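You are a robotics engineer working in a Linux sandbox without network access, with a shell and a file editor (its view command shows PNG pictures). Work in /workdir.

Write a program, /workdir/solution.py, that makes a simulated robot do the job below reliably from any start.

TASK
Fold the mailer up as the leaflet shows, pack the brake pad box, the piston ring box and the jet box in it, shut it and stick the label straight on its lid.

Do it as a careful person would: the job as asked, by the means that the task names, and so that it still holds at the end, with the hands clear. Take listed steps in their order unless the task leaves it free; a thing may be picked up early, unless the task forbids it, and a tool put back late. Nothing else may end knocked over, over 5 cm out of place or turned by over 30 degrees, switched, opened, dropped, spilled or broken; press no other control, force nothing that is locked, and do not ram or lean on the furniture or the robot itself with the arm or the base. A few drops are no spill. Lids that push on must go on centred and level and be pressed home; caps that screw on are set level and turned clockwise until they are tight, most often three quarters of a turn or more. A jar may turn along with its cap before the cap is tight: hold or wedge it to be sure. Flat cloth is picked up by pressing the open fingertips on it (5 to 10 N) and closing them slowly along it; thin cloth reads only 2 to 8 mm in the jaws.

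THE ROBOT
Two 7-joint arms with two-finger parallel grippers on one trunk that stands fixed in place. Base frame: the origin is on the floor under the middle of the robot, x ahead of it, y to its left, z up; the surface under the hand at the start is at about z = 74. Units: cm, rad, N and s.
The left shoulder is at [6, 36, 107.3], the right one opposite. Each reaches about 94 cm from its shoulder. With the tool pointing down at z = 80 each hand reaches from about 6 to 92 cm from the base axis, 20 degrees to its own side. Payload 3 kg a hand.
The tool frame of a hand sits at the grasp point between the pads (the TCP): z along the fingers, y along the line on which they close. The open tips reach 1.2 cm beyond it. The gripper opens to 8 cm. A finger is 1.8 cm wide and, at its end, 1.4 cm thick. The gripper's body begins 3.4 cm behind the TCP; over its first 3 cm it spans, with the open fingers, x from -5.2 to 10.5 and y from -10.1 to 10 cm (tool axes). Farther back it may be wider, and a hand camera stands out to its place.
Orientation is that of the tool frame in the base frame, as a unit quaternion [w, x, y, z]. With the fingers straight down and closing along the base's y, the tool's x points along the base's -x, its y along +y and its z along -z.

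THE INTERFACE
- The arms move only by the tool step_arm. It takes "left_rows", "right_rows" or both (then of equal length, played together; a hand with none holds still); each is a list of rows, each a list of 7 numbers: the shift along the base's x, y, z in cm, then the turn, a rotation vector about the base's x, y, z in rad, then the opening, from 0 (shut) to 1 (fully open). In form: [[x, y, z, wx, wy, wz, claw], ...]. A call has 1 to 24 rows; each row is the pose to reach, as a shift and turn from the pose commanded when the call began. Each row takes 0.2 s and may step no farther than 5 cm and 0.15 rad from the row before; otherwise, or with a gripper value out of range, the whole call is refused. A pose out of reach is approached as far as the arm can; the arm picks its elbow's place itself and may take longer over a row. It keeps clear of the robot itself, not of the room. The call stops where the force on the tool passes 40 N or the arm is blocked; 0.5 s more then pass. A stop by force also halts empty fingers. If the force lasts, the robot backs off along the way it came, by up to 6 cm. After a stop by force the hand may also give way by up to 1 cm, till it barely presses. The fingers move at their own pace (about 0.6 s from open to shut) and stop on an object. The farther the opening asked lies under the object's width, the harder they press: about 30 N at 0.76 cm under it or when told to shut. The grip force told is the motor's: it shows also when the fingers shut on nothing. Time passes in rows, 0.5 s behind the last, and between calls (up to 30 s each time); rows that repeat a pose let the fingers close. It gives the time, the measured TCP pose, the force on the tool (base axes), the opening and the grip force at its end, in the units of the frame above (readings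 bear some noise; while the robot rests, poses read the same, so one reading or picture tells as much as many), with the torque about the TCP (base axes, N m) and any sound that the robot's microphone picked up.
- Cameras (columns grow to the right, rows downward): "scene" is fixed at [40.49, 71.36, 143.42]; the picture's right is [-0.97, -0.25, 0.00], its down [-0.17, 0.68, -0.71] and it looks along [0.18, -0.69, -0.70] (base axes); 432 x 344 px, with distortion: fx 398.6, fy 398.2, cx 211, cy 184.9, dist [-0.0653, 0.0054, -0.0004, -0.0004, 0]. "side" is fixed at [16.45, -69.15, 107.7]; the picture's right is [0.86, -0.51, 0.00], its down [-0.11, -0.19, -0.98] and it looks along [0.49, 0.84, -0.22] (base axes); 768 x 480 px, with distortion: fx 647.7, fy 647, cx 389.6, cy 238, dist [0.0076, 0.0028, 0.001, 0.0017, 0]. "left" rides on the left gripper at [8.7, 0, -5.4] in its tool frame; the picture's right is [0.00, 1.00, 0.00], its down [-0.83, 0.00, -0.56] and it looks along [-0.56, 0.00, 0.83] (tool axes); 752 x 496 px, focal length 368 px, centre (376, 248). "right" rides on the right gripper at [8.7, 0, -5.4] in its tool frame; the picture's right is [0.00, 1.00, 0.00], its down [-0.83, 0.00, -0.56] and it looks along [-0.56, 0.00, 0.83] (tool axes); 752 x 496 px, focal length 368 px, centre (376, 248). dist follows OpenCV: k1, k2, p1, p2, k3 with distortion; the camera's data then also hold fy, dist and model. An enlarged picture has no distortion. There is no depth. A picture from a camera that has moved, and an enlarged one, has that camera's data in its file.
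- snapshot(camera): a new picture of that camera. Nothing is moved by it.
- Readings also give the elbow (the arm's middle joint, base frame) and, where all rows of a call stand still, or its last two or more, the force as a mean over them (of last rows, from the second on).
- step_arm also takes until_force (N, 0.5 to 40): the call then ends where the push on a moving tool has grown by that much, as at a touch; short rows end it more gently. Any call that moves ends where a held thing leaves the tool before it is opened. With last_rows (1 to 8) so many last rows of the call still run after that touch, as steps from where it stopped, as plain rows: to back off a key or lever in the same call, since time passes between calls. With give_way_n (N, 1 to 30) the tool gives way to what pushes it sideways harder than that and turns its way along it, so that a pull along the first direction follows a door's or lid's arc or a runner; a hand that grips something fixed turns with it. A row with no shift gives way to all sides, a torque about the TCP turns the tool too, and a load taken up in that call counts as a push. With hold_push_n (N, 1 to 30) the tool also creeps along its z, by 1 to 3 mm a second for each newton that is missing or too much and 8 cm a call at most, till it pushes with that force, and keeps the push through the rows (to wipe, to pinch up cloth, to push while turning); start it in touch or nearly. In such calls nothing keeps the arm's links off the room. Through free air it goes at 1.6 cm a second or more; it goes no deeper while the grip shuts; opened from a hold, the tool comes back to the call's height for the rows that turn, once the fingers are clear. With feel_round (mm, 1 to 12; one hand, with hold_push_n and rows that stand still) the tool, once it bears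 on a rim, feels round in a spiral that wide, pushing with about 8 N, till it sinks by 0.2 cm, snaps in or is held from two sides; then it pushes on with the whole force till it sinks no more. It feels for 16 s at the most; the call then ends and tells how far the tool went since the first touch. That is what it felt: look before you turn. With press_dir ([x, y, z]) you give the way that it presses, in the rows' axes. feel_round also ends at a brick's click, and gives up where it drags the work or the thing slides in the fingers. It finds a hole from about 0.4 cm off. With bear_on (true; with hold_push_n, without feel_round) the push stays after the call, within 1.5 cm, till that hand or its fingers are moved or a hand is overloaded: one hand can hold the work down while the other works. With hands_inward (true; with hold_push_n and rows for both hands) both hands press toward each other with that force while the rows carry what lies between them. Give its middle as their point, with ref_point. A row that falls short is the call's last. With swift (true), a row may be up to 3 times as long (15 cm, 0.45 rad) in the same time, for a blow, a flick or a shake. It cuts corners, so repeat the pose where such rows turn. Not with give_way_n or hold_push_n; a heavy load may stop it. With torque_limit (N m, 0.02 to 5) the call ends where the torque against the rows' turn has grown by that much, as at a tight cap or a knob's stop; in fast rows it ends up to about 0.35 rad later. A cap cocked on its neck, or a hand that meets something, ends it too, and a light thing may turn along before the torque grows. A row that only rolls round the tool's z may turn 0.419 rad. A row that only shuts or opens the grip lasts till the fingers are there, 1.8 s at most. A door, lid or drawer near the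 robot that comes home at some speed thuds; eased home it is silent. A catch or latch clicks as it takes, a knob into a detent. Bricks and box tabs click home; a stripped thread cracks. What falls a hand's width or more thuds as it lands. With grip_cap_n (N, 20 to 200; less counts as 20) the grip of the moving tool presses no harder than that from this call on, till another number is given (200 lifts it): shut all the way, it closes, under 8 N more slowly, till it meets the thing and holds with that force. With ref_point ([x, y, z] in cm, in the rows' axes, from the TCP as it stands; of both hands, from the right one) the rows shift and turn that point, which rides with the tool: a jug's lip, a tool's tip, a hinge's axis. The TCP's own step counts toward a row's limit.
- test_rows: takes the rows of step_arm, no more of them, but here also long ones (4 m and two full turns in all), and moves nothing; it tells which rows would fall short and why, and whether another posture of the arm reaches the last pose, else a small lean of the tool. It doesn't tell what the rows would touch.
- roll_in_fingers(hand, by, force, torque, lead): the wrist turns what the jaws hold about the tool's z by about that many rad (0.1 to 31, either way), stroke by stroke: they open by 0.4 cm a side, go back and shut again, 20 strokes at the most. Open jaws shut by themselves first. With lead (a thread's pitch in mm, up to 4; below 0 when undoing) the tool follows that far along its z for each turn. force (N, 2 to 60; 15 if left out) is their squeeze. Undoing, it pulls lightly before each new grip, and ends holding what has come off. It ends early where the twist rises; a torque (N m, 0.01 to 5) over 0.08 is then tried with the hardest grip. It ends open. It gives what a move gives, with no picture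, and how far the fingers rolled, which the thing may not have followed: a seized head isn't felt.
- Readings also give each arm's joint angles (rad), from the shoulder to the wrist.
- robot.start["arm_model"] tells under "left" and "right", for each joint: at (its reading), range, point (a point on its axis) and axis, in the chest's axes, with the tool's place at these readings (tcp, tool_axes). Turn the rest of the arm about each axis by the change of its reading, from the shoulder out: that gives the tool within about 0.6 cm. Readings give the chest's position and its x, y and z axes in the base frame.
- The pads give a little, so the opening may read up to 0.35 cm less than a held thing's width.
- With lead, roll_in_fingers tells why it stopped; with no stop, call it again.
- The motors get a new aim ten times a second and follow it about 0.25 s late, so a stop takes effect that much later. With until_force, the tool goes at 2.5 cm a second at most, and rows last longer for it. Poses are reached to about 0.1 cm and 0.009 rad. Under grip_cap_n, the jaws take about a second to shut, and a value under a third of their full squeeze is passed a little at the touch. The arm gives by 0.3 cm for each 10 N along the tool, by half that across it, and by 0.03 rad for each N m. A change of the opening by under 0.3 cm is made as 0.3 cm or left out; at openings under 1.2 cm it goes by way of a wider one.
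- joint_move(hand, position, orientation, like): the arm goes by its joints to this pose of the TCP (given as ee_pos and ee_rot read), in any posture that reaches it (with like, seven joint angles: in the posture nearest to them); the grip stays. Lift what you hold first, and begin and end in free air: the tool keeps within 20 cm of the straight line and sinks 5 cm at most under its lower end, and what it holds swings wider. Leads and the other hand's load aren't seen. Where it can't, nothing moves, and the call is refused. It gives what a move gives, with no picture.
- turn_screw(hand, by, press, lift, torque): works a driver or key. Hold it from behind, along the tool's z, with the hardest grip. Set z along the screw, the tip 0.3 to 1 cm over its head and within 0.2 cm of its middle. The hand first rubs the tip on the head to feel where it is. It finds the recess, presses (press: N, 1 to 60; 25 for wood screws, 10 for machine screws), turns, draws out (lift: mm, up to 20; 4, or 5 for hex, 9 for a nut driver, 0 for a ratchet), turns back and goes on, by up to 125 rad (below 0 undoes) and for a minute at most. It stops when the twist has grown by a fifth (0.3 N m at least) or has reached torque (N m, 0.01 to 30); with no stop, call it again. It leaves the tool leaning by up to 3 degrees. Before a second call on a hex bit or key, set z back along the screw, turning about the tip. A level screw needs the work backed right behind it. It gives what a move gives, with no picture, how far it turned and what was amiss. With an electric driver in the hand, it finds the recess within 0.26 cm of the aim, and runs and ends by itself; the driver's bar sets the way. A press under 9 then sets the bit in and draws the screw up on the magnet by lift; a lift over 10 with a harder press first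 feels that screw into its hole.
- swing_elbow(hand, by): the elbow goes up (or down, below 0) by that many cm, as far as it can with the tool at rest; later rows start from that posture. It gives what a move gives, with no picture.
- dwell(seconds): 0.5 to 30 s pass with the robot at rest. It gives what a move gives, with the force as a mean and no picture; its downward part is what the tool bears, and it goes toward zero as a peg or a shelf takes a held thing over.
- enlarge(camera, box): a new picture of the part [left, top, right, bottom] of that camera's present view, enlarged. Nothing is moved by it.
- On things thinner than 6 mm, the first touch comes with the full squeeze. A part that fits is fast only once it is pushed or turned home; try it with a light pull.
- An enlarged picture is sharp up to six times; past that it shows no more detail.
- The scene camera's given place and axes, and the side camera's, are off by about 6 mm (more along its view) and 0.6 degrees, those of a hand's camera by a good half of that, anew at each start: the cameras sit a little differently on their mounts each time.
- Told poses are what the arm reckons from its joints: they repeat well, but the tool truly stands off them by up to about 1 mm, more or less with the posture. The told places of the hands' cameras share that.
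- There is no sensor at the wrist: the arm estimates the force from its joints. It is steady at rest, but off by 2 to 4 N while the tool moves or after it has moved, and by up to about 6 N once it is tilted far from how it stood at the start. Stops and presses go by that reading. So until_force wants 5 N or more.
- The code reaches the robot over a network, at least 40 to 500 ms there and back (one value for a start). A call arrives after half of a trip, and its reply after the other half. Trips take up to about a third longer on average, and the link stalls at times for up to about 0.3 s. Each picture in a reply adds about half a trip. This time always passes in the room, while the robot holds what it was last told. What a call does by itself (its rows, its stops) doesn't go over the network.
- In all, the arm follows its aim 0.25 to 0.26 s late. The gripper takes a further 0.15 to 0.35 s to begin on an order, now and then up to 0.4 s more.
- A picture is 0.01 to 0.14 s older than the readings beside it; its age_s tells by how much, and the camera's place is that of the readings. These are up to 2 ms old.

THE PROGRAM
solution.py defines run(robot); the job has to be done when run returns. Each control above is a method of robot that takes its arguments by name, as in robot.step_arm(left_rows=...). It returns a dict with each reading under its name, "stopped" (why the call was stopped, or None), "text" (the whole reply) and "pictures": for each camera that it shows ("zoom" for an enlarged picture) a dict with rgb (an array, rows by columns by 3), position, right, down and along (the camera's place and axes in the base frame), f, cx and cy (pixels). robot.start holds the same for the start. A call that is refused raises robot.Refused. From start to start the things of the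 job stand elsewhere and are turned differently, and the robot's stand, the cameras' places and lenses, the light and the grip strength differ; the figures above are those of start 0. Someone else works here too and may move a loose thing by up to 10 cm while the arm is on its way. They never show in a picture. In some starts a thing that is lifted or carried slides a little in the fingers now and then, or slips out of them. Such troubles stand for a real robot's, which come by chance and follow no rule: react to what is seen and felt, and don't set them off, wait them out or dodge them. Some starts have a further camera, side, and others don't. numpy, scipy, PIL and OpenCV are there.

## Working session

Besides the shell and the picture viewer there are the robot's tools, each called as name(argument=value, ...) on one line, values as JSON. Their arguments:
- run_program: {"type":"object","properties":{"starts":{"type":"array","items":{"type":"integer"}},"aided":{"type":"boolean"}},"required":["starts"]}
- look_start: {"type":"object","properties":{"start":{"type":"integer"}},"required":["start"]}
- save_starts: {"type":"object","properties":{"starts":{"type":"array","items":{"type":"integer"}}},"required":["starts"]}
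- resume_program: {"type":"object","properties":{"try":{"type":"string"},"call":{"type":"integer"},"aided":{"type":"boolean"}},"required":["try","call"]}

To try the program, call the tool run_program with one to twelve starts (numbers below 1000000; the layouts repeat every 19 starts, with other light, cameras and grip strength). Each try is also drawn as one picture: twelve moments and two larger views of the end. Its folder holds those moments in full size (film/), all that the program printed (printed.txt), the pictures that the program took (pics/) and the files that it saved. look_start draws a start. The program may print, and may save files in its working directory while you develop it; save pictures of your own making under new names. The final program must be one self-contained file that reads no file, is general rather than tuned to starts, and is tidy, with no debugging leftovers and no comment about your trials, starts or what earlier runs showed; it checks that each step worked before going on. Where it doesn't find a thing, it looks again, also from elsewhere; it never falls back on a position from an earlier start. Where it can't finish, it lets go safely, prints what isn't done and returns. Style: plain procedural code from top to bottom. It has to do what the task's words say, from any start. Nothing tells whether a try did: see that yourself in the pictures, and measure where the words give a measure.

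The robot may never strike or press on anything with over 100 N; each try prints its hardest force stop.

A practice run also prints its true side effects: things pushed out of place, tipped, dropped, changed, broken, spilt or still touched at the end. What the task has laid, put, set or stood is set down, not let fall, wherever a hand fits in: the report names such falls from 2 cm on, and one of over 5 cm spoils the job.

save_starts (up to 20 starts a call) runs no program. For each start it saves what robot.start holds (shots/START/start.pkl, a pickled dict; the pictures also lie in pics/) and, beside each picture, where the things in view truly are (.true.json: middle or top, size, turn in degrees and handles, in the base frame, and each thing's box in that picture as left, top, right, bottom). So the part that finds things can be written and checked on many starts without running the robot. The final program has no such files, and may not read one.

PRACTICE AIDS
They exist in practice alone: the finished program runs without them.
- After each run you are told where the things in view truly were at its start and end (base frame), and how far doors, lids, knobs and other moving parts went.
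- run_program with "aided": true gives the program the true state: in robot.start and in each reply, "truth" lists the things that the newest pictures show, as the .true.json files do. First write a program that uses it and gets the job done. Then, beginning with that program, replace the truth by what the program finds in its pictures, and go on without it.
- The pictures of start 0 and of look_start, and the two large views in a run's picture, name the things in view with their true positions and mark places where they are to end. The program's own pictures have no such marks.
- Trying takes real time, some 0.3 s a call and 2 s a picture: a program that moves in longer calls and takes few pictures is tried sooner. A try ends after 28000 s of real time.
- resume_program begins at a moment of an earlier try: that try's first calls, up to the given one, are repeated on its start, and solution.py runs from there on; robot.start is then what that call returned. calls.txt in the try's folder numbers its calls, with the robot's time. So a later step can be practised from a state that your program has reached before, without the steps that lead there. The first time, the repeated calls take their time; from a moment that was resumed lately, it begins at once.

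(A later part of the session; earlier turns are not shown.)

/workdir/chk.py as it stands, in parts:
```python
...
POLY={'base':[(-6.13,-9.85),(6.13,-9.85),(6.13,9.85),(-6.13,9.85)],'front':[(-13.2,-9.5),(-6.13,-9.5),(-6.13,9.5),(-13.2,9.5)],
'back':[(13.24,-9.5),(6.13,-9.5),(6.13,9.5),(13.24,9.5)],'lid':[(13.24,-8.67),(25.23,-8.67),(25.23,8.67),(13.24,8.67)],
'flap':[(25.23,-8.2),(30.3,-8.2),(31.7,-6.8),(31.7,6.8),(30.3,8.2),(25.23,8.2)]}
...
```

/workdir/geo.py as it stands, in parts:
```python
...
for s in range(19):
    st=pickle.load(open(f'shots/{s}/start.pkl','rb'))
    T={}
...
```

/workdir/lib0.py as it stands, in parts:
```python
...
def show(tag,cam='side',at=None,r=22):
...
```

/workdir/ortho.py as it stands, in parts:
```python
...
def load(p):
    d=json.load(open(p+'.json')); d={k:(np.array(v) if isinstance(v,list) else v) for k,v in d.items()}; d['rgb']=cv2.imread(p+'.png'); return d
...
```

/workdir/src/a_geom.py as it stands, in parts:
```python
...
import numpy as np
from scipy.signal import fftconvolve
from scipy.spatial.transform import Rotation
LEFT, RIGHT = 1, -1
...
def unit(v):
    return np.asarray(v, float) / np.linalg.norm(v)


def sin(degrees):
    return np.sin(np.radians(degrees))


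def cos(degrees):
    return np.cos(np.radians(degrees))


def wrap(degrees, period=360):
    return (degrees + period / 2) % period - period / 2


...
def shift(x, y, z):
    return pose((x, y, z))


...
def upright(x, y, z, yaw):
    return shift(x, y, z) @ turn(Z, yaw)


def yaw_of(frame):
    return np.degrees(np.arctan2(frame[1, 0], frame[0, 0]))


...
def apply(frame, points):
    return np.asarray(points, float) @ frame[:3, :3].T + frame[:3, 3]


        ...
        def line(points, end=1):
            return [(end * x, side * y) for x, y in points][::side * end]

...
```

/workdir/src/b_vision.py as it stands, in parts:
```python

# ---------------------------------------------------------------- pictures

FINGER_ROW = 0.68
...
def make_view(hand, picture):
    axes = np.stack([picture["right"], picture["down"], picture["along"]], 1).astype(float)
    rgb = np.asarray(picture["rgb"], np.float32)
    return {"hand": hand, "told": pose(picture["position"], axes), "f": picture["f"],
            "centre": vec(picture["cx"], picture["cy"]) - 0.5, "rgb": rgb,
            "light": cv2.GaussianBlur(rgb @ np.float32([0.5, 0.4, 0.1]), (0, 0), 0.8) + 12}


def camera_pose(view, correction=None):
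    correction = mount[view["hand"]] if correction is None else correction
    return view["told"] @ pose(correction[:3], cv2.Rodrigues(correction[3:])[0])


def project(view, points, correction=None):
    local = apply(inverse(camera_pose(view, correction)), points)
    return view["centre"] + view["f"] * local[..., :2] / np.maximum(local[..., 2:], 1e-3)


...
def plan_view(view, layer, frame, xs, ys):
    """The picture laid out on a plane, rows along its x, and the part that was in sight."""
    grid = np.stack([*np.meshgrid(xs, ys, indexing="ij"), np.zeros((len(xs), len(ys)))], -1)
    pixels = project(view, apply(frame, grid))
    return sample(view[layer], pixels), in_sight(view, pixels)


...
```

```bash
cd /workdir && cat t_lay.py | head -40; python3 - <<'EOF'
import pickle
L=pickle.load(open('lay.pkl','rb')); print(type(L)); k=list(L)[0] if isinstance(L,dict) else 0; print(L[k])
EOF
cat t_vis.py; ls runs/*/ -d | head -20
```

```text
import pickle,json,glob
for f in ('a_geom','b_vision'): exec(open(f'src/{f}.py').read())
np.set_printoptions(precision=0,suppress=True,linewidth=200)
import matplotlib; 
<class 'dict'>
{'T': {'mailer': {'name': 'mailer', 'centre': [49.4, 1.0, 74.1], 'size': [19.6, 12.3, 0.3], 'yaw': -87.0, 'tilt': 0, 'foot_top_z': [74.0, 74.3], 'box': [0, 0, 153, 143]}, 'brake pad box': {'name': 'brake pad box', 'centre': [58.8, 34.4, 74.9], 'size': [5.0, 7.8, 1.8], 'yaw': -2.0, 'tilt': 0, 'foot_top_z': [74.0, 75.8], 'box': [337, 145, 411, 196]}, 'mailer inside': {'name': 'mailer inside', 'top': [49.8, 1.0, 74.3], 'size': [15.2, 9.6], 'yaw': -87.0}, 'piston ring box': {'name': 'piston ring box', 'centre': [67.0, 32.9, 74.8], 'size': [5.2, 5.2, 1.6], 'yaw': -112.0, 'tilt': 0, 'foot_top_z': [74.0, 75.6], 'box': [334, 206, 389, 259]}, 'jet box': {'name':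 'jet box', 'centre': [69.6, 21.7, 74.8], 'size': [4.2, 6.6, 1.7], 'yaw': -85.0, 'tilt': 0, 'foot_top_z': [74.0, 75.7], 'box': [248, 224, 296, 276]}, 'label': {'name': 'label', 'centre': [71.1, -24.0, 81.5], 'size': [6.0, 8.5, 0.0], 'yaw': -107.0, 'tilt': 0, 'foot_top_z': [81.4, 81.6]}, 'label feeder': {'name': 'label feeder', 'centre': [75.0, -25.2, 77.7], 'size': [12.0, 11.8, 7.5], 'yaw': -107.0, 'tilt': 0, 'foot_top_z': [74.0, 81.5]}, 'mailer right back ear': {'name': 'mailer right back ear', 'centre': [59.6, -10.7, 74.1], 'handles': [[59.3, -12.9, 74.1]], 'moves': 'turns', 'axis': [-1.0, -0.06, 0.0], 'pivot': [59.7, -8.0, 74.1], 'now': 0.0, 'shut_open': [90.0, 0.0], 'box': [0, 180, 15, 202]}, 'mailer right lid wing': {'name': 'mailer right lid wing', 'centre': [69.3, -9.3, 74.1], 'handles': [[70.6, -12.0, 74.1]], 'moves': 'turns', 'axis': [-1.0, -0.06, 0.0], 'pivot': [68.9, -6.7, 74.1], 'now': 0.0, 'shut_open': [90.0, 0.0], 'box': [0, 205, 72, 278]}, 'mailer right wall top': {'name': 'mailer right wall top', 'centre': [50.3, -16.3, 74.1], 'moves': 'turns', 'axis': [-1.0, -0.06, 0.0], 'pivot': [50.3, -15.9, 74.1], 'now': 0.0, 'shut_open': [90.0, 0.0]}, 'mailer right outer wall': {'name': 'mailer right outer wall', 'centre': [50.1, -12.4, 74.1], 'moves': 'turns', 'axis': [-1.0, -0.06, 0.0], 'pivot': [49.9, -8.9, 74.1], 'now': 0.0, 'shut_open': [90.0, 0.0]}, 'mailer right inner wall': {'name': 'mailer right inner wall', 'centre': [50.6, -20.1, 74.1], 'handles': [[50.7, -22.8, 74.1]], 'moves': 'turns', 'axis': [-1.0, -0.06, 0.0], 'pivot': [50.4, -16.6, 74.1], 'now': 0.0, 'shut_open': [90.0, 0.0]}, 'mailer left inner wall': {'name': 'mailer left inner wall', 'centre': [48.2, 22.0, 74.1], 'handles': [[48.1, 24.8, 74.1]], 'moves': 'turns', 'axis': [1.0, 0.06, 0.0], 'pivot':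 [48.4, 18.5, 74.1], 'now': 0.0, 'shut_open': [90.0, 0.0], 'box': [188, 0, 290, 128]}, 'mailer back wall': {'name': 'mailer back wall', 'centre': [59.1, 1.5, 74.1], 'moves': 'turns', 'axis': [0.06, -1.0, 0.0], 'pivot': [55.5, 1.3, 74.1], 'now': -0.0, 'shut_open': [90.0, 0.0], 'box': [0, 135, 175, 204]}, 'mailer left wall top': {'name': 'mailer left wall top', 'centre': [48.4, 18.2, 74.1], 'moves': 'turns', 'axis': [1.0, 0.06, 0.0], 'pivot': [48.4, 17.9, 74.1], 'now': 0.0, 'shut_open': [90.0, 0.0], 'box': [180, 0, 224, 128]}, 'mailer lid': {'name': 'mailer lid', 'centre': [68.6, 2.0, 74.1], 'moves': 'turns', 'axis': [0.06, -1.0, 0.0], 'pivot': [62.6, 1.7, 74.1], 'now': -0.0, 'shut_open': [90.0, 0.0], 'box': [23, 196, 202, 282]}}, 'edge': np.float64(36.09999999999991), 'M': array([[ 9.98629535e-01, -5.23359562e-02,  0.00000000e+00,
         4.94000000e+01],
       [ 5.23359562e-02,  9.98629535e-01,  0.00000000e+00,
         1.00000000e+00],
       [ 0.00000000e+00,  0.00000000e+00,  1.00000000e+00,
         7.40000000e+01],
       [ 0.00000000e+00,  0.00000000e+00,  0.00000000e+00,
         1.00000000e+00]])}
import pickle,json,glob,time,sys
exec(open('src/a_geom.py').read()+open('src/b_vision.py').read())
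np.set_printoptions(precision=2,suppress=True,linewidth=170)
def true(s):
    d={}
    for f in glob.glob(f'shots/{s%19}/pics/*.true.json'):
        j=json.load(open(f)); j=j if isinstance(j,list) else j.get('things',j)
        for t in j: d[t['name']]=t
    return d
if __name__=='__main__':
  RES=[]
  for s in (0,1,3,9,18):
    V=[make_view(LEFT if h=='left' else RIGHT,p) for h,_,p in pickle.load(open(f'runs/013_start{s}/views.pkl','rb'))]
    mount[1]*=0; mount[-1]*=0
    t=time.time(); F,sc=search_blank(V[2:],74); t1=time.time(); F2,sh=calibrate(V,F); t2=time.time(); E,es=find_table_edge(V,F2)
    m=true(s)['mailer']
    print(s,'%.2f'%sc,F2[:3,3],'%.2f'%yaw_of(F2),'true',m['centre'],round(m['yaw']+90,1),'share %.2f'%sh,'edge %.1f %.1f %.2f'%(E[0,3],yaw_of(E),es),'t %.1f %.1f %.1f'%(t1-t,t2-t1,time.time()-t2))
    print('   ',mount[1]*[1,1,1,57,57,57],mount[-1]*[1,1,1,57,57,57])
    for v in V:
        p,a,e=outline_pixels(v,F2,BLANK_OUTLINE); al=a-p; L=np.linalg.norm(al,axis=1); n=al[:,::-1]*(-1,1)/L[:,None]
        miss,drop=find_steps(v,p,n,5,e); RES.append(np.where(in_sight(v,p,5)&(drop>0.15),miss/L*0.1,np.nan))
  R=np.nanmedian(RES,0); P=BLANK_OUTLINE[0]
  print(' '.join('(%.1f,%.1f)%+.2f'%(p[0],p[1],r) for p,r in zip(P,R) if p[1]>0 and abs(r)>0.05))
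runs/002_start0/
runs/003_start0/
runs/004_start0/
runs/005_start0/
runs/006_start0/
runs/007_start0/
runs/008_start0/
runs/009_start0/
runs/010_start0/
runs/011_start0/
runs/012_start0/
runs/013_start0/
runs/013_start1/
runs/013_start18/
runs/013_start3/
runs/013_start9/
runs/014_start0/
runs/015_start0/
runs/016_start0/
runs/017_start0/
```

```bash
cd /workdir && cat > t_draw.py <<'EOF'
import pickle
exec(open('chk.py').read())
L=pickle.load(open('lay.pkl','rb')); S=3.0
def px(P): P=np.asarray(P); return np.c_[(55-P[:,1])*S,(100-P[:,0])*S].astype(np.int32)
def rect(t):
    a,b=t['size'][:2]; return apply(upright(*t['centre'],t['yaw']),[(-a/2,-b/2,0),(a/2,-b/2,0),(a/2,b/2,0),(-a/2,b/2,0)])
ims=[]
for k in sorted(L):
    d=L[k]; im=np.full((250,330,3),255,np.uint8)
    for n,P in POLY.items(): cv2.polylines(im,[px(apply(d['M'],np.c_[np.array(P),np.zeros(len(P))]))],True,(120,160,190),1)
    for n,c in (('brake pad box',(0,0,220)),('piston ring box',(220,0,0)),('jet box',(0,190,220)),('label feeder',(0,0,0)),('label',(0,160,0))):
        if n in d['T']: cv2.polylines(im,[px(rect(d['T'][n]))],True,c,2)
    cv2.polylines(im,[px([(d['edge'],-55),(d['edge'],55)])],False,(0,0,0),1); cv2.polylines(im,[px([(15,0),(25,0)])],False,(0,0,0),1)
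    cv2.putText(im,str(k),(4,20),0,.7,(0,0,0),2); cv2.rectangle(im,(0,0),(329,249),(200,200,200)); ims.append(im)
ims+=[ims[0]*0+255]*(-len(ims)%5)
cv2.imwrite('v/f.png',np.vstack([np.hstack(ims[i:i+5]) for i in range(0,20,5)]))
EOF
python3 t_draw.py
```

```text
(no output)
```

View /workdir/v/f.png

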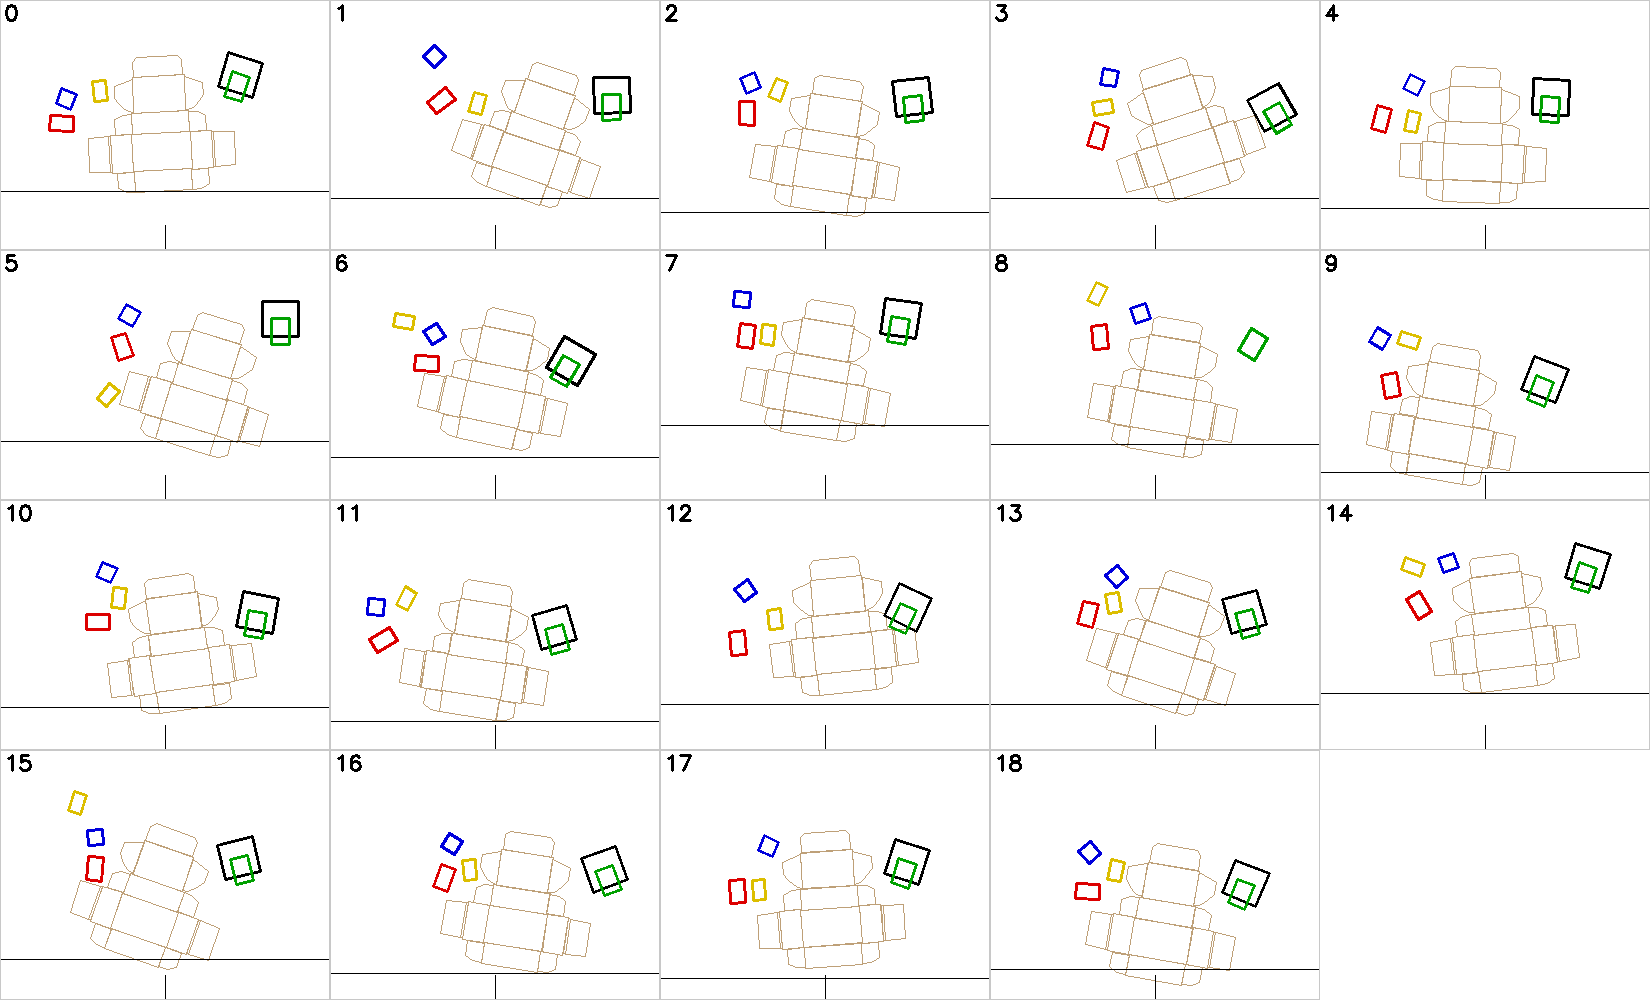

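View /workdir/v/views9.jpg

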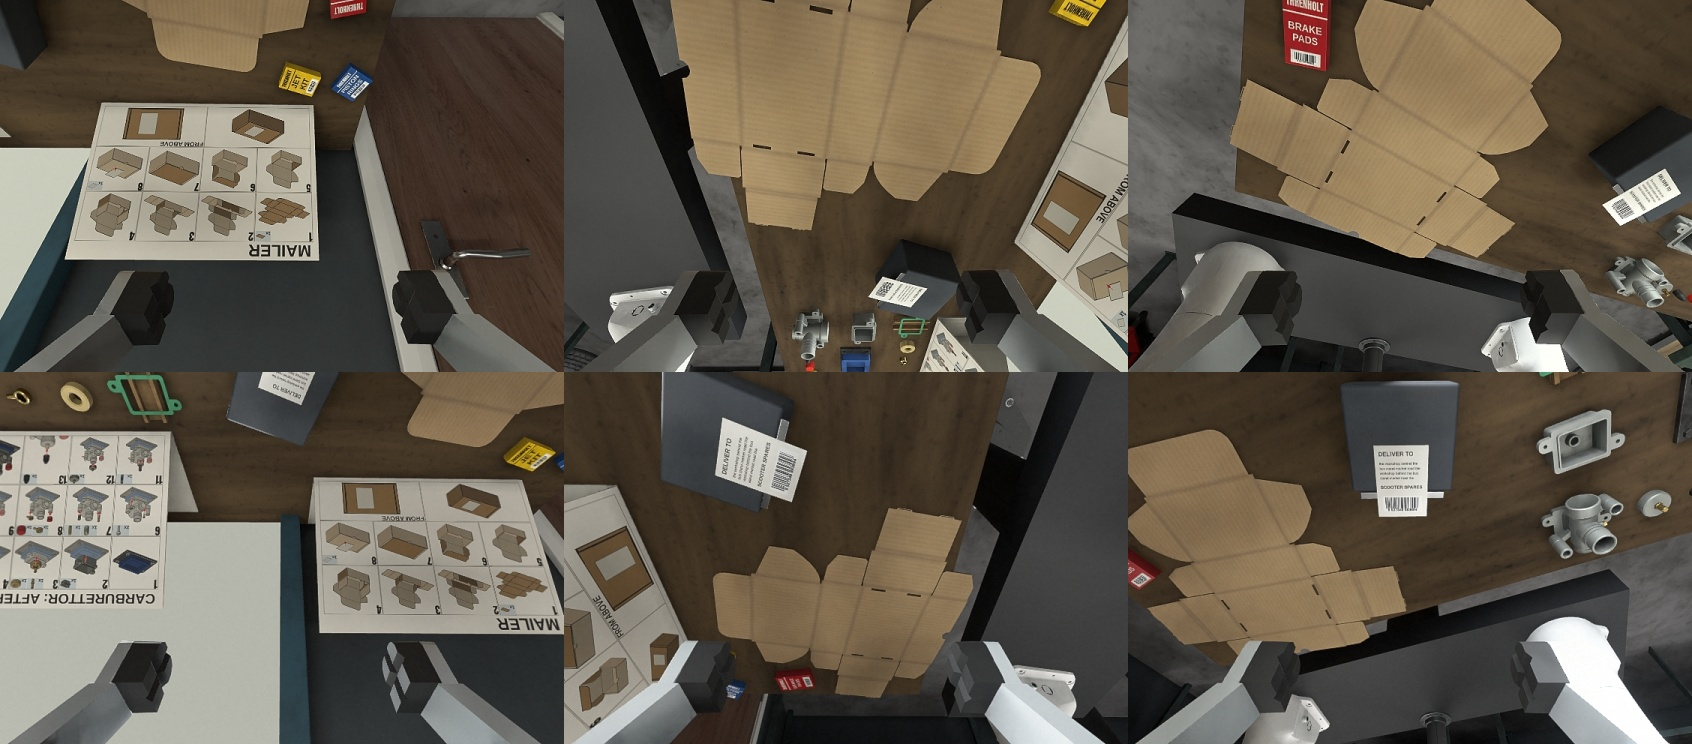

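View /workdir/v/all_left.png

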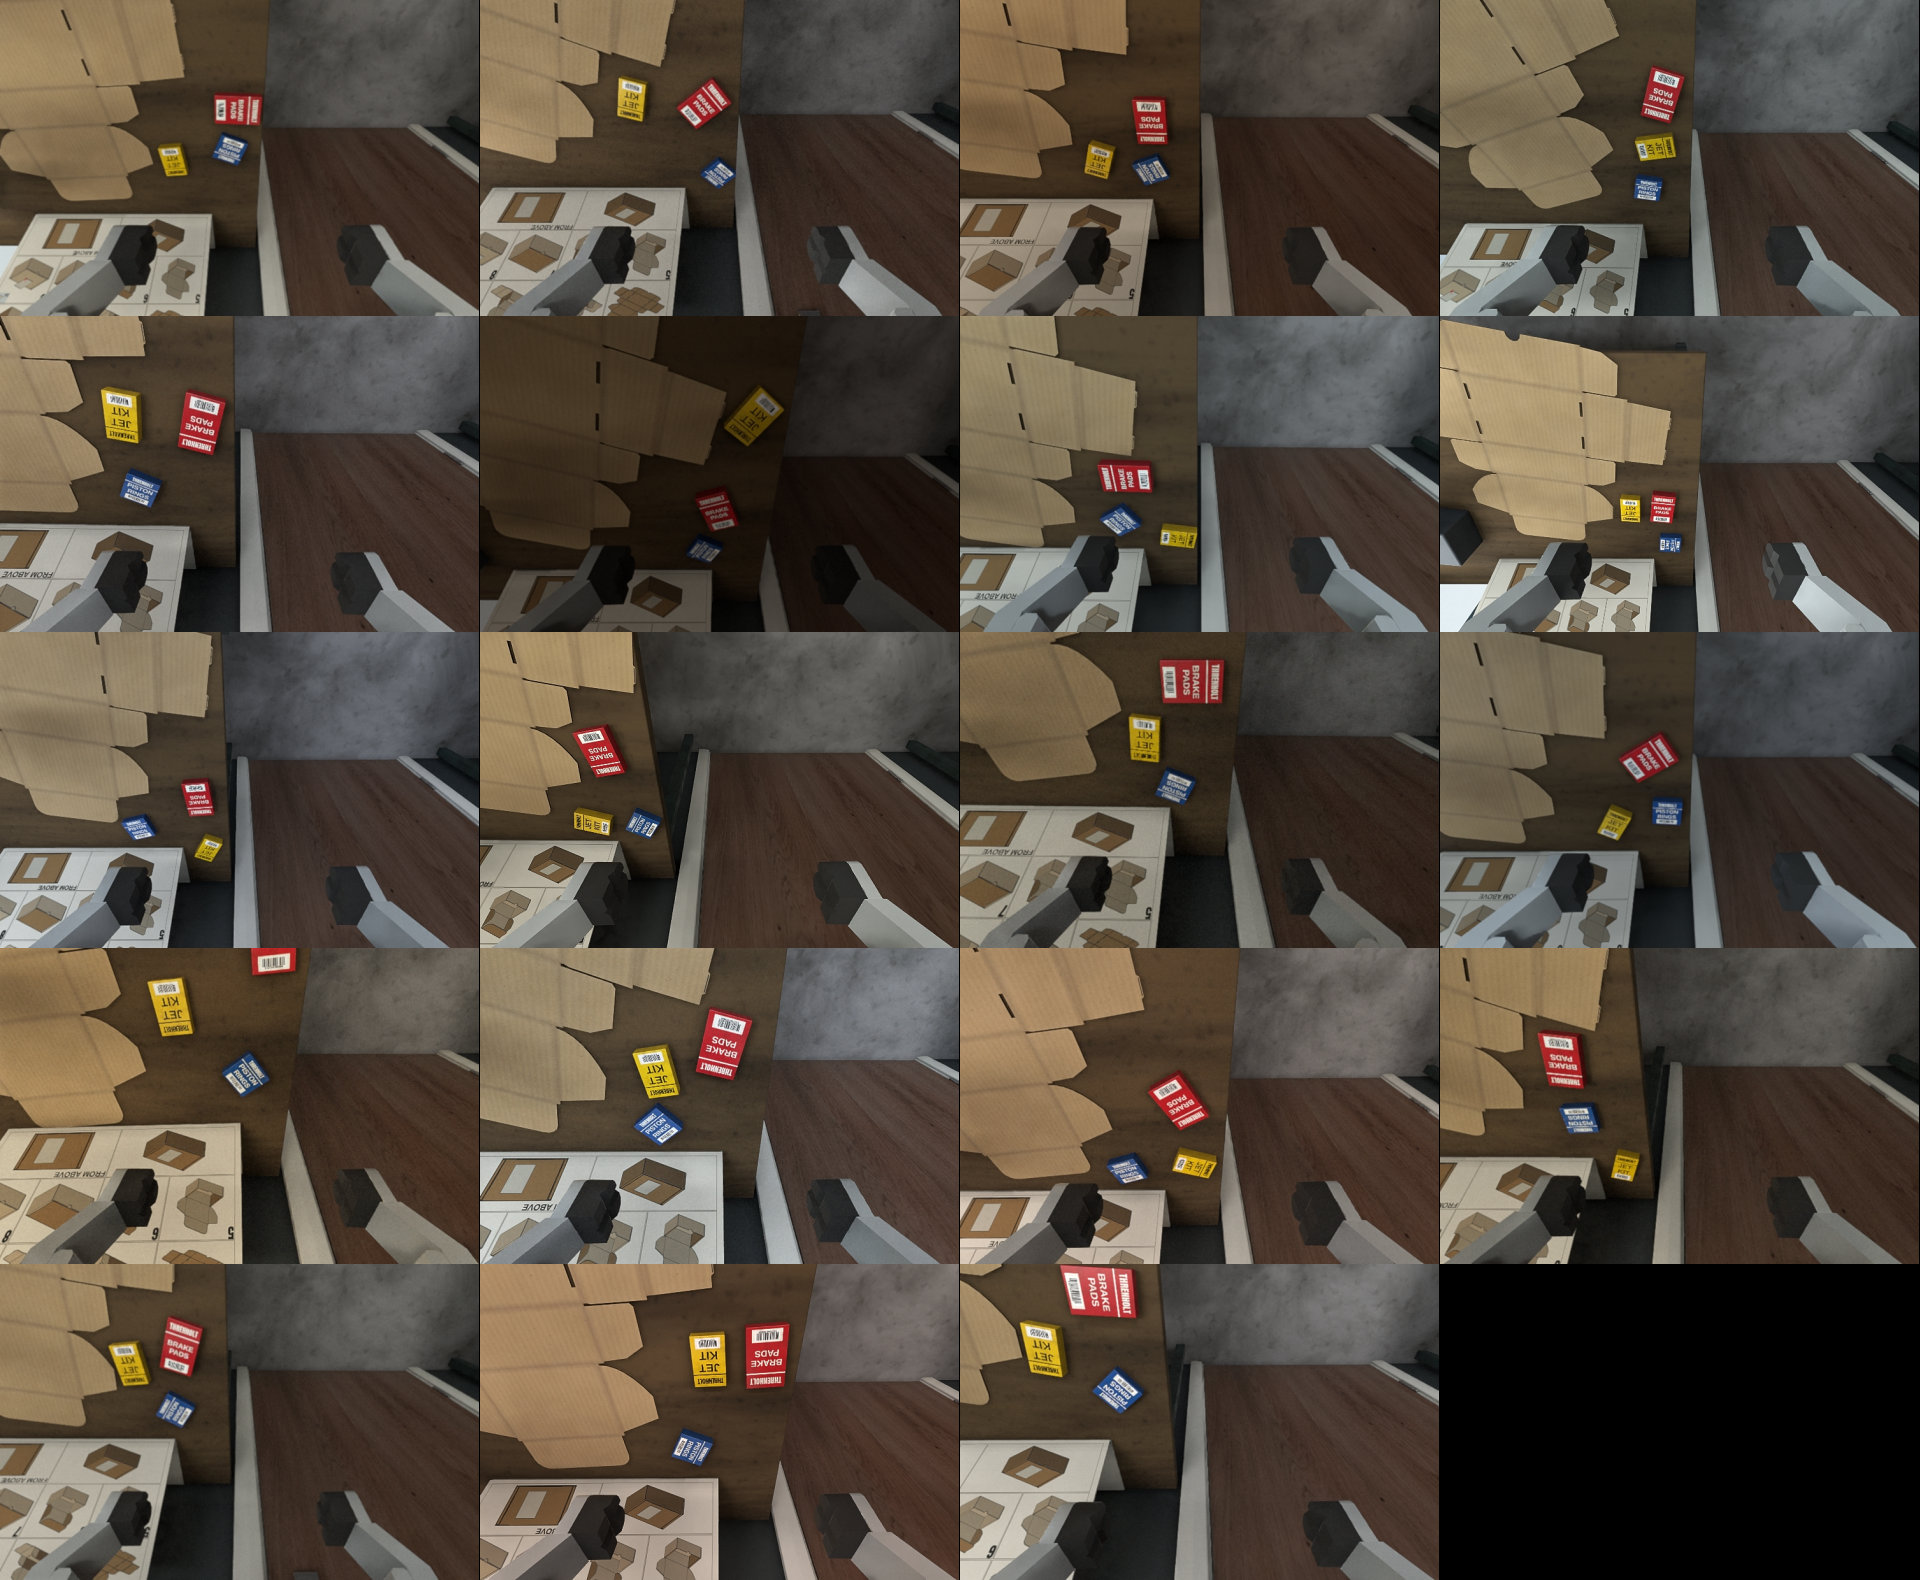

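```bash
cd /workdir && cat > t_leaf.py <<'EOF'
import pickle
exec(open('src/a_geom.py').read()+open('src/b_vision.py').read())
L=pickle.load(open('lay.pkl','rb')); ims=[]
for s in range(19):
    st=pickle.load(open(f'shots/{s}/start.pkl','rb')); v=make_view(LEFT,st['pictures']['left'])
    e=L[s]['edge']; xs=np.arange(e+62,e+10,-0.2); ys=np.arange(50,-10,-0.2)
    rgb,seen=plan_view(v,'rgb',shift(0,0,74),xs,ys); im=np.ascontiguousarray((rgb*1.2).clip(0,255).astype(np.uint8)[:,:,::-1])
    for k in (40,45,50,55): cv2.line(im,(0,(62-k)*5),(12,(62-k)*5),(0,255,255)); cv2.putText(im,str(k),(14,(62-k)*5+4),0,.4,(0,255,255))
    cv2.putText(im,'%d e%.0f'%(s,e),(200,250),0,.6,(0,255,0),2); ims.append(im[:260,:300])
ims+=[ims[0]*0]*(-len(ims)%5)
cv2.imwrite('v/f.jpg',np.vstack([np.hstack(ims[i:i+5]) for i in range(0,20,5)]))
EOF
python3 t_leaf.py
```

```text
(no output)
```

View /workdir/v/f.jpg

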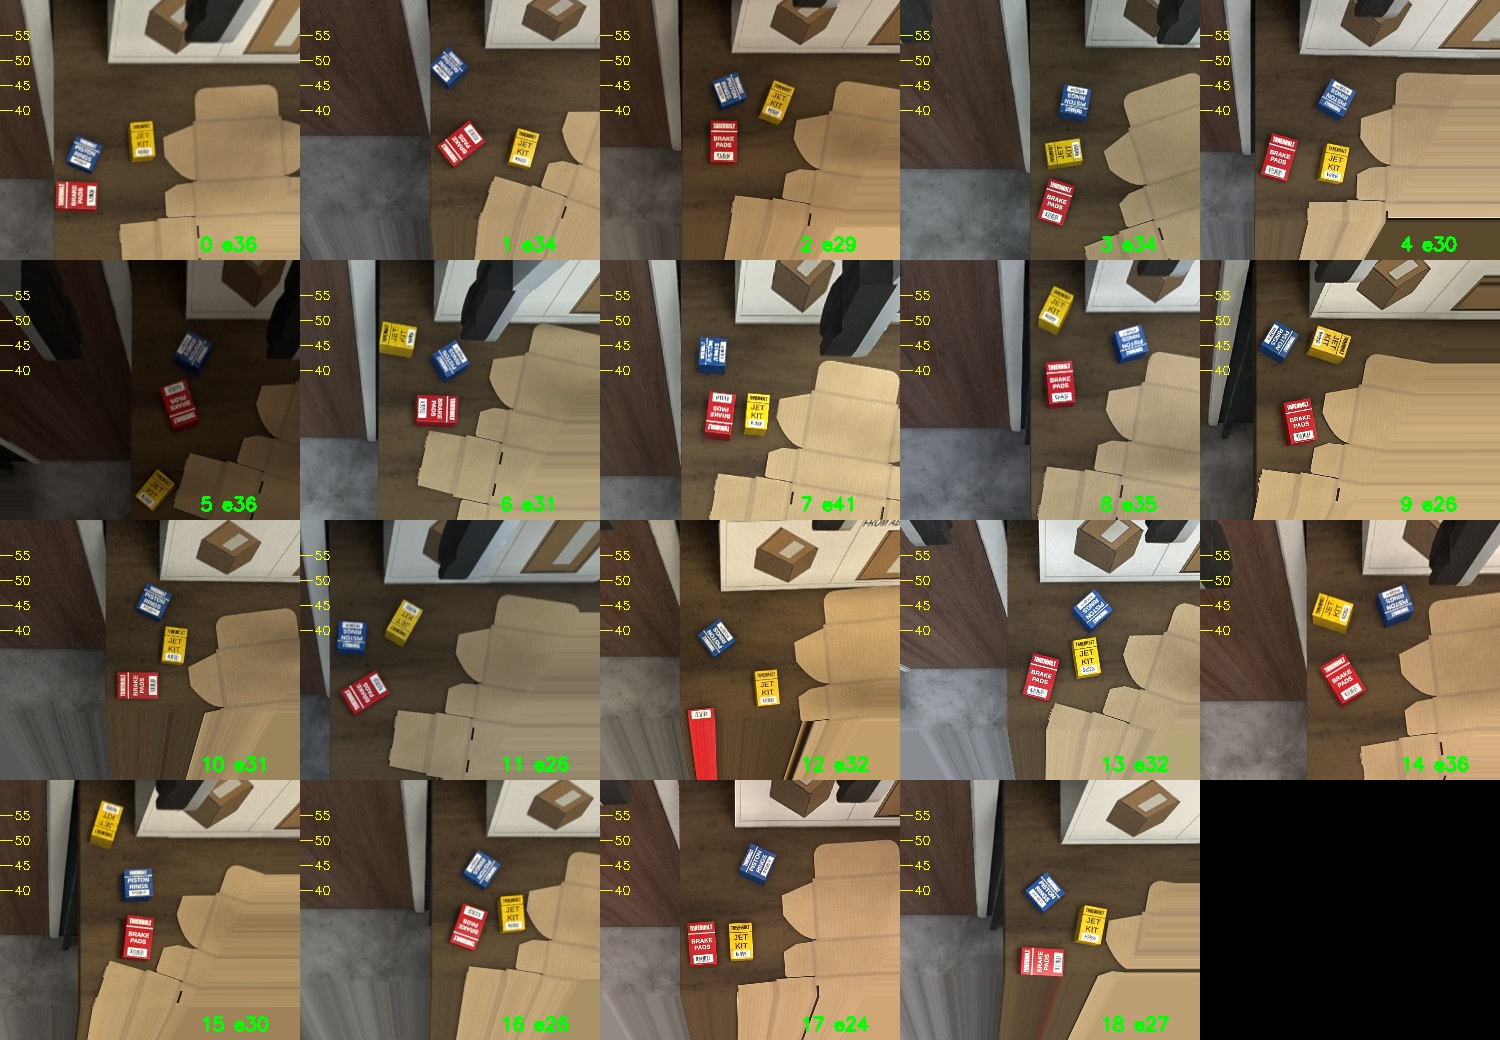

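```bash
cd /workdir && cat > t_leaf2.py <<'EOF'
import pickle
exec(open('src/a_geom.py').read()+open('src/b_vision.py').read())
np.set_printoptions(precision=1,suppress=True)
V=[make_view(LEFT if h=='left' else RIGHT,p) for h,_,p in pickle.load(open('runs/013_start9/views.pkl','rb'))]
def ray(v,p):
    C=camera_pose(v); return C[:3,3],unit(C[:3,:3]@np.r_[(np.array(p)/.75-v['centre'])/v['f'],1])
def onz(v,p,z): o,d=ray(v,p); return o+d*(z-o[2])/d[2]
print([ (v['hand'],v['told'][:3,3]) for v in V[:2]])
print(onz(V[0],(102,103),74),onz(V[0],(313,106),74),onz(V[1],(314,107),74))
(o1,d1),(o2,d2)=ray(V[0],(65,259)),ray(V[1],(320,232))
t=np.linalg.lstsq(np.stack([d1,-d2],1),o2-o1,rcond=None)[0]; print(o1+t[0]*d1,o2+t[1]*d2)
EOF
python3 t_leaf2.py; python3 -c "
import cv2,pickle,numpy as np
V=pickle.load(open('/workdir/runs/013_start9/views.pkl','rb')); im=V[0][2]['rgb'][::-1,::-1,::-1]
cv2.imwrite('/workdir/v/f.jpg',cv2.resize(np.ascontiguousarray(im[140:370,310:680]),None,fx=3,fy=3,interpolation=cv2.INTER_CUBIC))"
```

```text
[(1, array([ 40.1,  22.1, 120.1])), (-1, array([ 40. , -20. , 120.1]))]
[ 75.5 -14.1  74. ] [76.  28.5 74. ] [ 76.3 -13.5  74. ]
[ 83.8 -13.2 103.4] [ 81.8 -13.7  99.4]
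```

View /workdir/v/f.jpg

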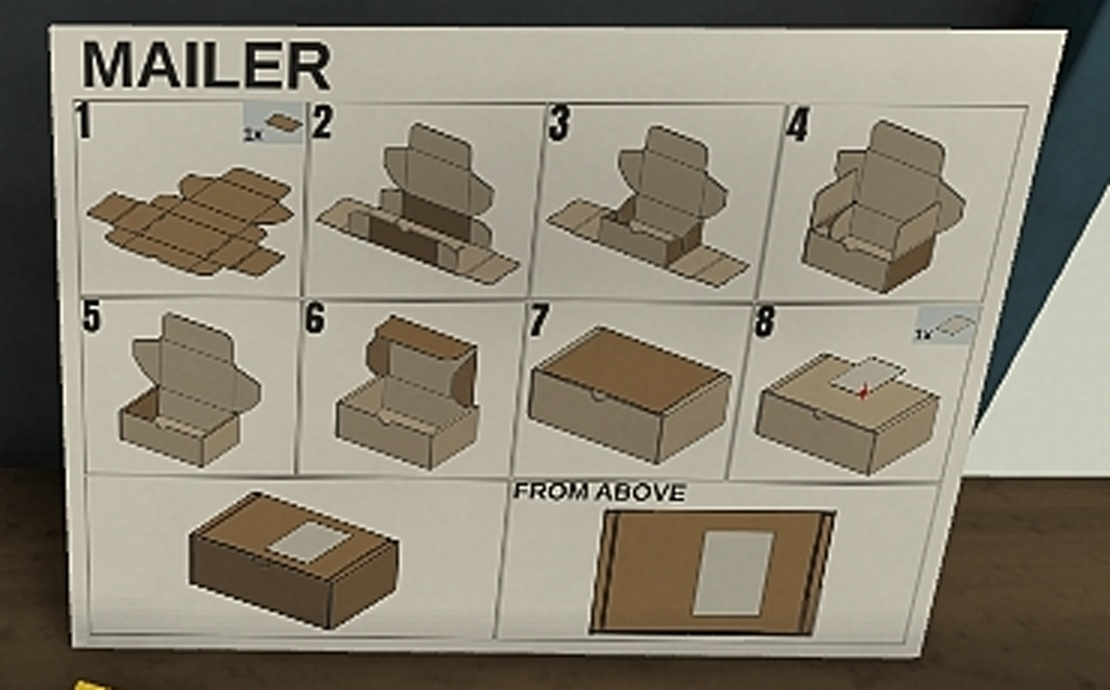

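```bash
cd /workdir && cat > src/b_vision2.py <<'EOF'


CARTONS = {"brake pad box": (7.8, 5.0, 1.8), "jet box": (4.2, 6.6, 1.7), "piston ring box": (5.2, 5.2, 1.6)}
LABEL = (8.5, 6.0, 0.0)
FEEDER_TOP = 7.5


def corners(size):
    return np.array([(x * size[0] / 2, y * size[1] / 2, z * size[2])
                     for z in (0, 1) for x, y in ((-1, -1), (1, -1), (1, 1), (-1, 1))])


def on_level(view, pixels, height):
    """The points at this height that these pixels show."""
    camera = camera_pose(view)
    pixels = np.asarray(pixels, float)
    rays = np.concatenate([(pixels - view["centre"]) / view["f"], np.ones_like(pixels[..., :1])], -1) @ camera[:3, :3].T
    return camera[:3, 3] + rays * (height - camera[2, 3]) / np.minimum(rays[..., 2:], -1e-3)


def colours(view, wood):
    """How much redder than green, greener than blue and brighter than the table's wood each pixel is."""
    red, green, blue = np.moveaxis(np.log((cv2.GaussianBlur(view["rgb"], (0, 0), 0.9) + 4) / (wood + 4)), -1, 0)
    return red - green, green - blue, green


def wood_colour(view):
    red, green, blue = np.moveaxis(cv2.GaussianBlur(view["rgb"], (0, 0), 2) + 1, -1, 0)
    brown = (red > 1.05 * green) & (red < 1.6 * green) & (green > 1.25 * blue)
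    brown[int(FINGER_ROW * len(brown)):] = False
    if brown.sum() < 500:
        return np.median(view["rgb"], (0, 1))
    darker = brown & (green < 1.35 * np.percentile(green[brown], 15))
    return np.median(view["rgb"][darker], 0)


def colour_mask(view, name):
    redder, greener, brighter = colours(view, wood_colour(view))
    if name == "brake pad box":
        return (redder > 0.32) & (greener < -0.1)
    if name == "jet box":
        return (greener > 0.4) & (brighter > 0) & (redder < 0.2)
    if name == "piston ring box":
        return redder + greener < -1.25
    return (redder + greener < -0.42) & (brighter > 0.75)


def disc(pixels):
    return cv2.getStructuringElement(cv2.MORPH_ELLIPSE, (2 * int(pixels / 2) + 1,) * 2)


def fit_block(view, blob, size, level):
    """Fit a block that stands at this level to the outline of a blob; its frame and the misfit in cm."""
    ways = np.array([(cos(a), sin(a)) for a in range(0, 360, 10)])
    reach = (blob @ ways.T).max(0)
    middle = on_level(view, (blob.max(0) + blob.min(0)) / 2, level + size[2] / 2)
    scale = view["f"] / np.linalg.norm(middle - view["told"][:3, 3])

    def misses(n):
        pixels = project(view, apply(upright(n[0], n[1], level, n[2]), corners(size)))
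        return np.append((pixels @ ways.T).max(0) + n[3] - reach, n[3])

    best = min((least_squares(misses, (*middle[:2], yaw, 0), loss="soft_l1", x_scale=(1, 1, 10, 1), max_nfev=25)
                for yaw in (-60, 0, 60)), key=lambda fit: fit.cost)
    return upright(*best.x[:2], level, wrap(best.x[2], 180)), np.sqrt(np.mean(best.fun ** 2)) / scale


def find_block(view, name, size, level, wanted=lambda place: True):
    """The frame of the thing of this name in a picture and its misfit, or None."""
    scale = view["f"] / (view["told"][2, 3] - level)
    mask = cv2.morphologyEx(colour_mask(view, name).astype(np.uint8), cv2.MORPH_OPEN, np.ones((2, 2), np.uint8), anchor=(0, 0))
    mask = np.roll(mask, (1, 1), (0, 1))
    found = []
    for line in cv2.findContours(cv2.morphologyEx(mask, cv2.MORPH_CLOSE, disc(0.7 * scale)), cv2.RETR_EXTERNAL, cv2.CHAIN_APPROX_NONE)[0]:
        blob = cv2.convexHull(line)[:, 0].astype(float)
        flat = on_level(view, blob, level + size[2])
        if len(blob) > 3 and 0.6 < cv2.contourArea(np.float32(flat[:, :2])) / (size[0] * size[1]) < 2.5 and wanted(flat.mean(0)):
            found.append(fit_block(view, blob, size, level))
    return min(found, key=lambda fit: fit[1], default=None)
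EOF
sed -i 's/^from scipy.signal/from scipy.optimize import least_squares\nfrom scipy.signal/' src/a_geom.py
cat > t_box.py <<'EOF'
import pickle,time,json,glob
exec(''.join(open('src/'+f).read() for f in ('a_geom.py','b_vision.py','b_vision2.py')))
np.set_printoptions(precision=2,suppress=True,linewidth=170)
L=pickle.load(open('lay.pkl','rb')); ims=[]
for s in range(19):
    st=pickle.load(open(f'shots/{s}/start.pkl','rb')); v=make_view(LEFT,st['pictures']['left']); out=[]; t=time.time()
    im=v['rgb'].astype(np.uint8)[:,:,::-1].copy()
    for n,size in CARTONS.items():
        r=find_block(v,n,size,74); T=L[s]['T'][n]; im[colour_mask(v,n)]=(255,0,255) if 'br' in n else (0,255,0) if 'jet' in n else (255,255,0)
        if r is None: out.append('%s none'%n[:3]); continue
        ty=T['yaw']+(90 if 'brake' in n else 0)
        out.append('%s %s %5.1f m%.2f'%(n[:3],r[0][:2,3]-T['centre'][:2],wrap(yaw_of(r[0])-ty,90 if 'ring' in n else 180),r[1]))
    print(s,wood_colour(v).astype(int),' | '.join(out),'%.2f'%(time.time()-t)); ims.append(im[:380,80:480])
ims+=[ims[0]*0]*(-len(ims)%5)
cv2.imwrite('v/f.jpg',np.vstack([np.hstack(ims[i:i+5]) for i in range(0,20,5)]))
EOF
python3 t_box.py
```

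```text
0 [60 46 33] bra [-0.38  0.4 ]   0.0 m0.06 | jet [-0.33  0.34]   0.1 m0.06 | pis [-0.38  0.56]  -1.4 m0.31 0.14
1 [65 52 37] bra [0.27 0.02]  -0.1 m0.06 | jet [0.3  0.04]   0.6 m0.07 | pis [0.2 0.1]   1.0 m0.33 0.12
2 [54 38 26] bra [ 0.   -0.32]   0.4 m0.05 | jet [-0.07 -0.31]   1.4 m0.04 | pis [-0.22 -0.18]  -0.1 m0.37 0.12
3 [64 55 40] bra [0.22 0.09]  -0.3 m0.05 | jet [0.27 0.06]  -0.7 m0.04 | pis [0.07 0.3 ]   5.1 m0.61 0.12
4 [65 53 39] bra [ 0.13 -0.01]  -0.5 m0.04 | jet [ 0.02 -0.19]  -1.1 m0.05 | pis [ 0.15 -0.12]   0.4 m0.09 0.12
5 [28 19 11] bra [ 0.41 -0.02]   0.7 m0.08 | jet [0.17 0.03]   0.1 m0.03 | pis [ 0.19 -0.2 ]  -3.6 m0.46 0.12
6 [70 60 44] bra [-0.28  0.5 ]  -1.0 m0.05 | jet [-0.3   0.29]   0.4 m0.06 | pis [-0.6   0.53]  -2.9 m0.44 0.11
7 [84 71 52] bra [ 0.05 -0.02]  -0.2 m0.09 | jet [ 0.06 -0.04]   1.3 m0.06 | pis none 0.11
8 [69 59 45] bra [ 0.64 -0.07]   0.3 m0.05 | jet [ 0.84 -0.05]  -0.9 m0.07 | pis [0.43 0.02]  -1.2 m0.49 0.11
9 [62 47 35] bra [-0.09 -0.4 ]   0.1 m0.07 | jet [ 0.07 -0.41]   0.2 m0.06 | pis [-0.03 -0.04]   3.2 m0.14 0.10
10 [47 36 26] bra [0.12 0.16]  -0.2 m0.04 | jet [0.03 0.23]   0.2 m0.04 | pis [-0.11  0.3 ]  -0.4 m0.31 0.11
11 [52 45 34] bra [-0.4  0.2]   0.2 m0.05 | jet [-0.36  0.23]  -0.3 m0.06 | pis [-0.42  0.24]   0.1 m0.09 0.12
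12 [68 50 34] bra none | jet [-0.05  0.32]  -0.1 m0.04 | pis [-0.08  0.26]   0.1 m0.07 0.11
13 [73 62 47] bra [ 0.02 -0.43]  -0.7 m0.04 | jet [ 0.06 -0.67]  -0.1 m0.03 | pis [ 0.37 -0.66]  -1.0 m0.06 0.13
14 [73 55 39] bra [ 0.08 -0.36]   0.8 m0.04 | jet [ 0.34 -0.32]   0.4 m0.06 | pis [ 0.32 -0.58]   0.3 m0.47 0.12
15 [59 44 32] bra [-0.15 -0.04]   0.3 m0.06 | jet [ 0.04 -0.04]   0.3 m0.07 | pis [-0.23  0.05]   0.8 m0.28 0.14
16 [61 46 34] bra [ 0.59 -0.23]   0.5 m0.06 | jet [ 0.55 -0.18]  -1.0 m0.05 | pis none 0.10
17 [69 51 36] bra [-0.3   0.09]  -0.3 m0.03 | jet [-0.18 -0.07]   0.2 m0.03 | pis [ 0.21 -0.06]   1.1 m0.05 0.12
18 [69 56 40] bra [-0.45 -0.18]  -0.5 m0.04 | jet [-0.26 -0.42]  -0.2 m0.06 | pis [-0.13 -0.06]  -0.6 m0.08 0.13
```

```bash
cd /workdir && cat > t_col.py <<'EOF'
import pickle
exec(''.join(open('src/'+f).read() for f in ('a_geom.py','b_vision.py','b_vision2.py')))
np.set_printoptions(precision=2,suppress=True,linewidth=170)
L=pickle.load(open('lay.pkl','rb')); ims=[]
for s in range(0,19,2):
    st=pickle.load(open(f'shots/{s}/start.pkl','rb')); v=make_view(LEFT,st['pictures']['left']); T=L[s]['T']['piston ring box']
    a,b,c=colours(v,wood_colour(v)); u=project(v,T['centre']).astype(int); sl=np.s_[u[1]-45:u[1]+45,u[0]-45:u[0]+45]
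    print(s,np.percentile((a+b)[sl],[2,10,20,40,60,90]),np.percentile(c[sl],[2,20,50,80,98]))
    ims.append(np.vstack([cv2.resize(v['rgb'][sl][:,:,::-1].astype(np.uint8),(180,180)),cv2.resize(cv2.applyColorMap(np.uint8(np.clip((-(a+b)[sl]+.3)/2*255,0,255)),cv2.COLORMAP_JET),(180,180))]))
cv2.imwrite('v/f.jpg',np.hstack(ims))
EOF
python3 t_col.py
```

```text
0 [-1.57 -0.89 -0.62 -0.02 -0.    0.04] [-0.39 -0.08  0.05  0.23  1.24]
2 [-1.59 -1.01 -0.66  0.02  0.03  0.06] [-0.5  -0.16 -0.07  0.1   1.23]
4 [-1.63 -1.25 -0.77 -0.06 -0.02  0.01] [-0.51 -0.21 -0.05  0.39  1.16]
6 [-1.61 -1.15 -0.66 -0.3  -0.03 -0.01] [-0.84 -0.45 -0.28 -0.1   0.94]
8 [-1.52 -0.87 -0.47 -0.08 -0.03 -0.01] [-0.62 -0.15 -0.03  0.77  1.05]
10 [-1.65 -1.12 -0.69 -0.22  0.01  0.07] [-0.34 -0.04  0.09  0.94  1.37]
12 [-1.75 -1.36 -0.85 -0.5   0.01  0.06] [-0.45 -0.18  0.01  0.55  1.24]
14 [-1.55 -1.22 -0.71 -0.26 -0.01  0.02] [-0.56 -0.19 -0.03  0.64  1.1 ]
16 [-1.58 -1.02 -0.68 -0.03 -0.01  0.01] [-0.32 -0.05  0.05  0.37  1.28]
18 [-1.8  -1.44 -0.93 -0.5  -0.02  0.  ] [-0.39 -0.11 -0.02  0.66  1.27]
```

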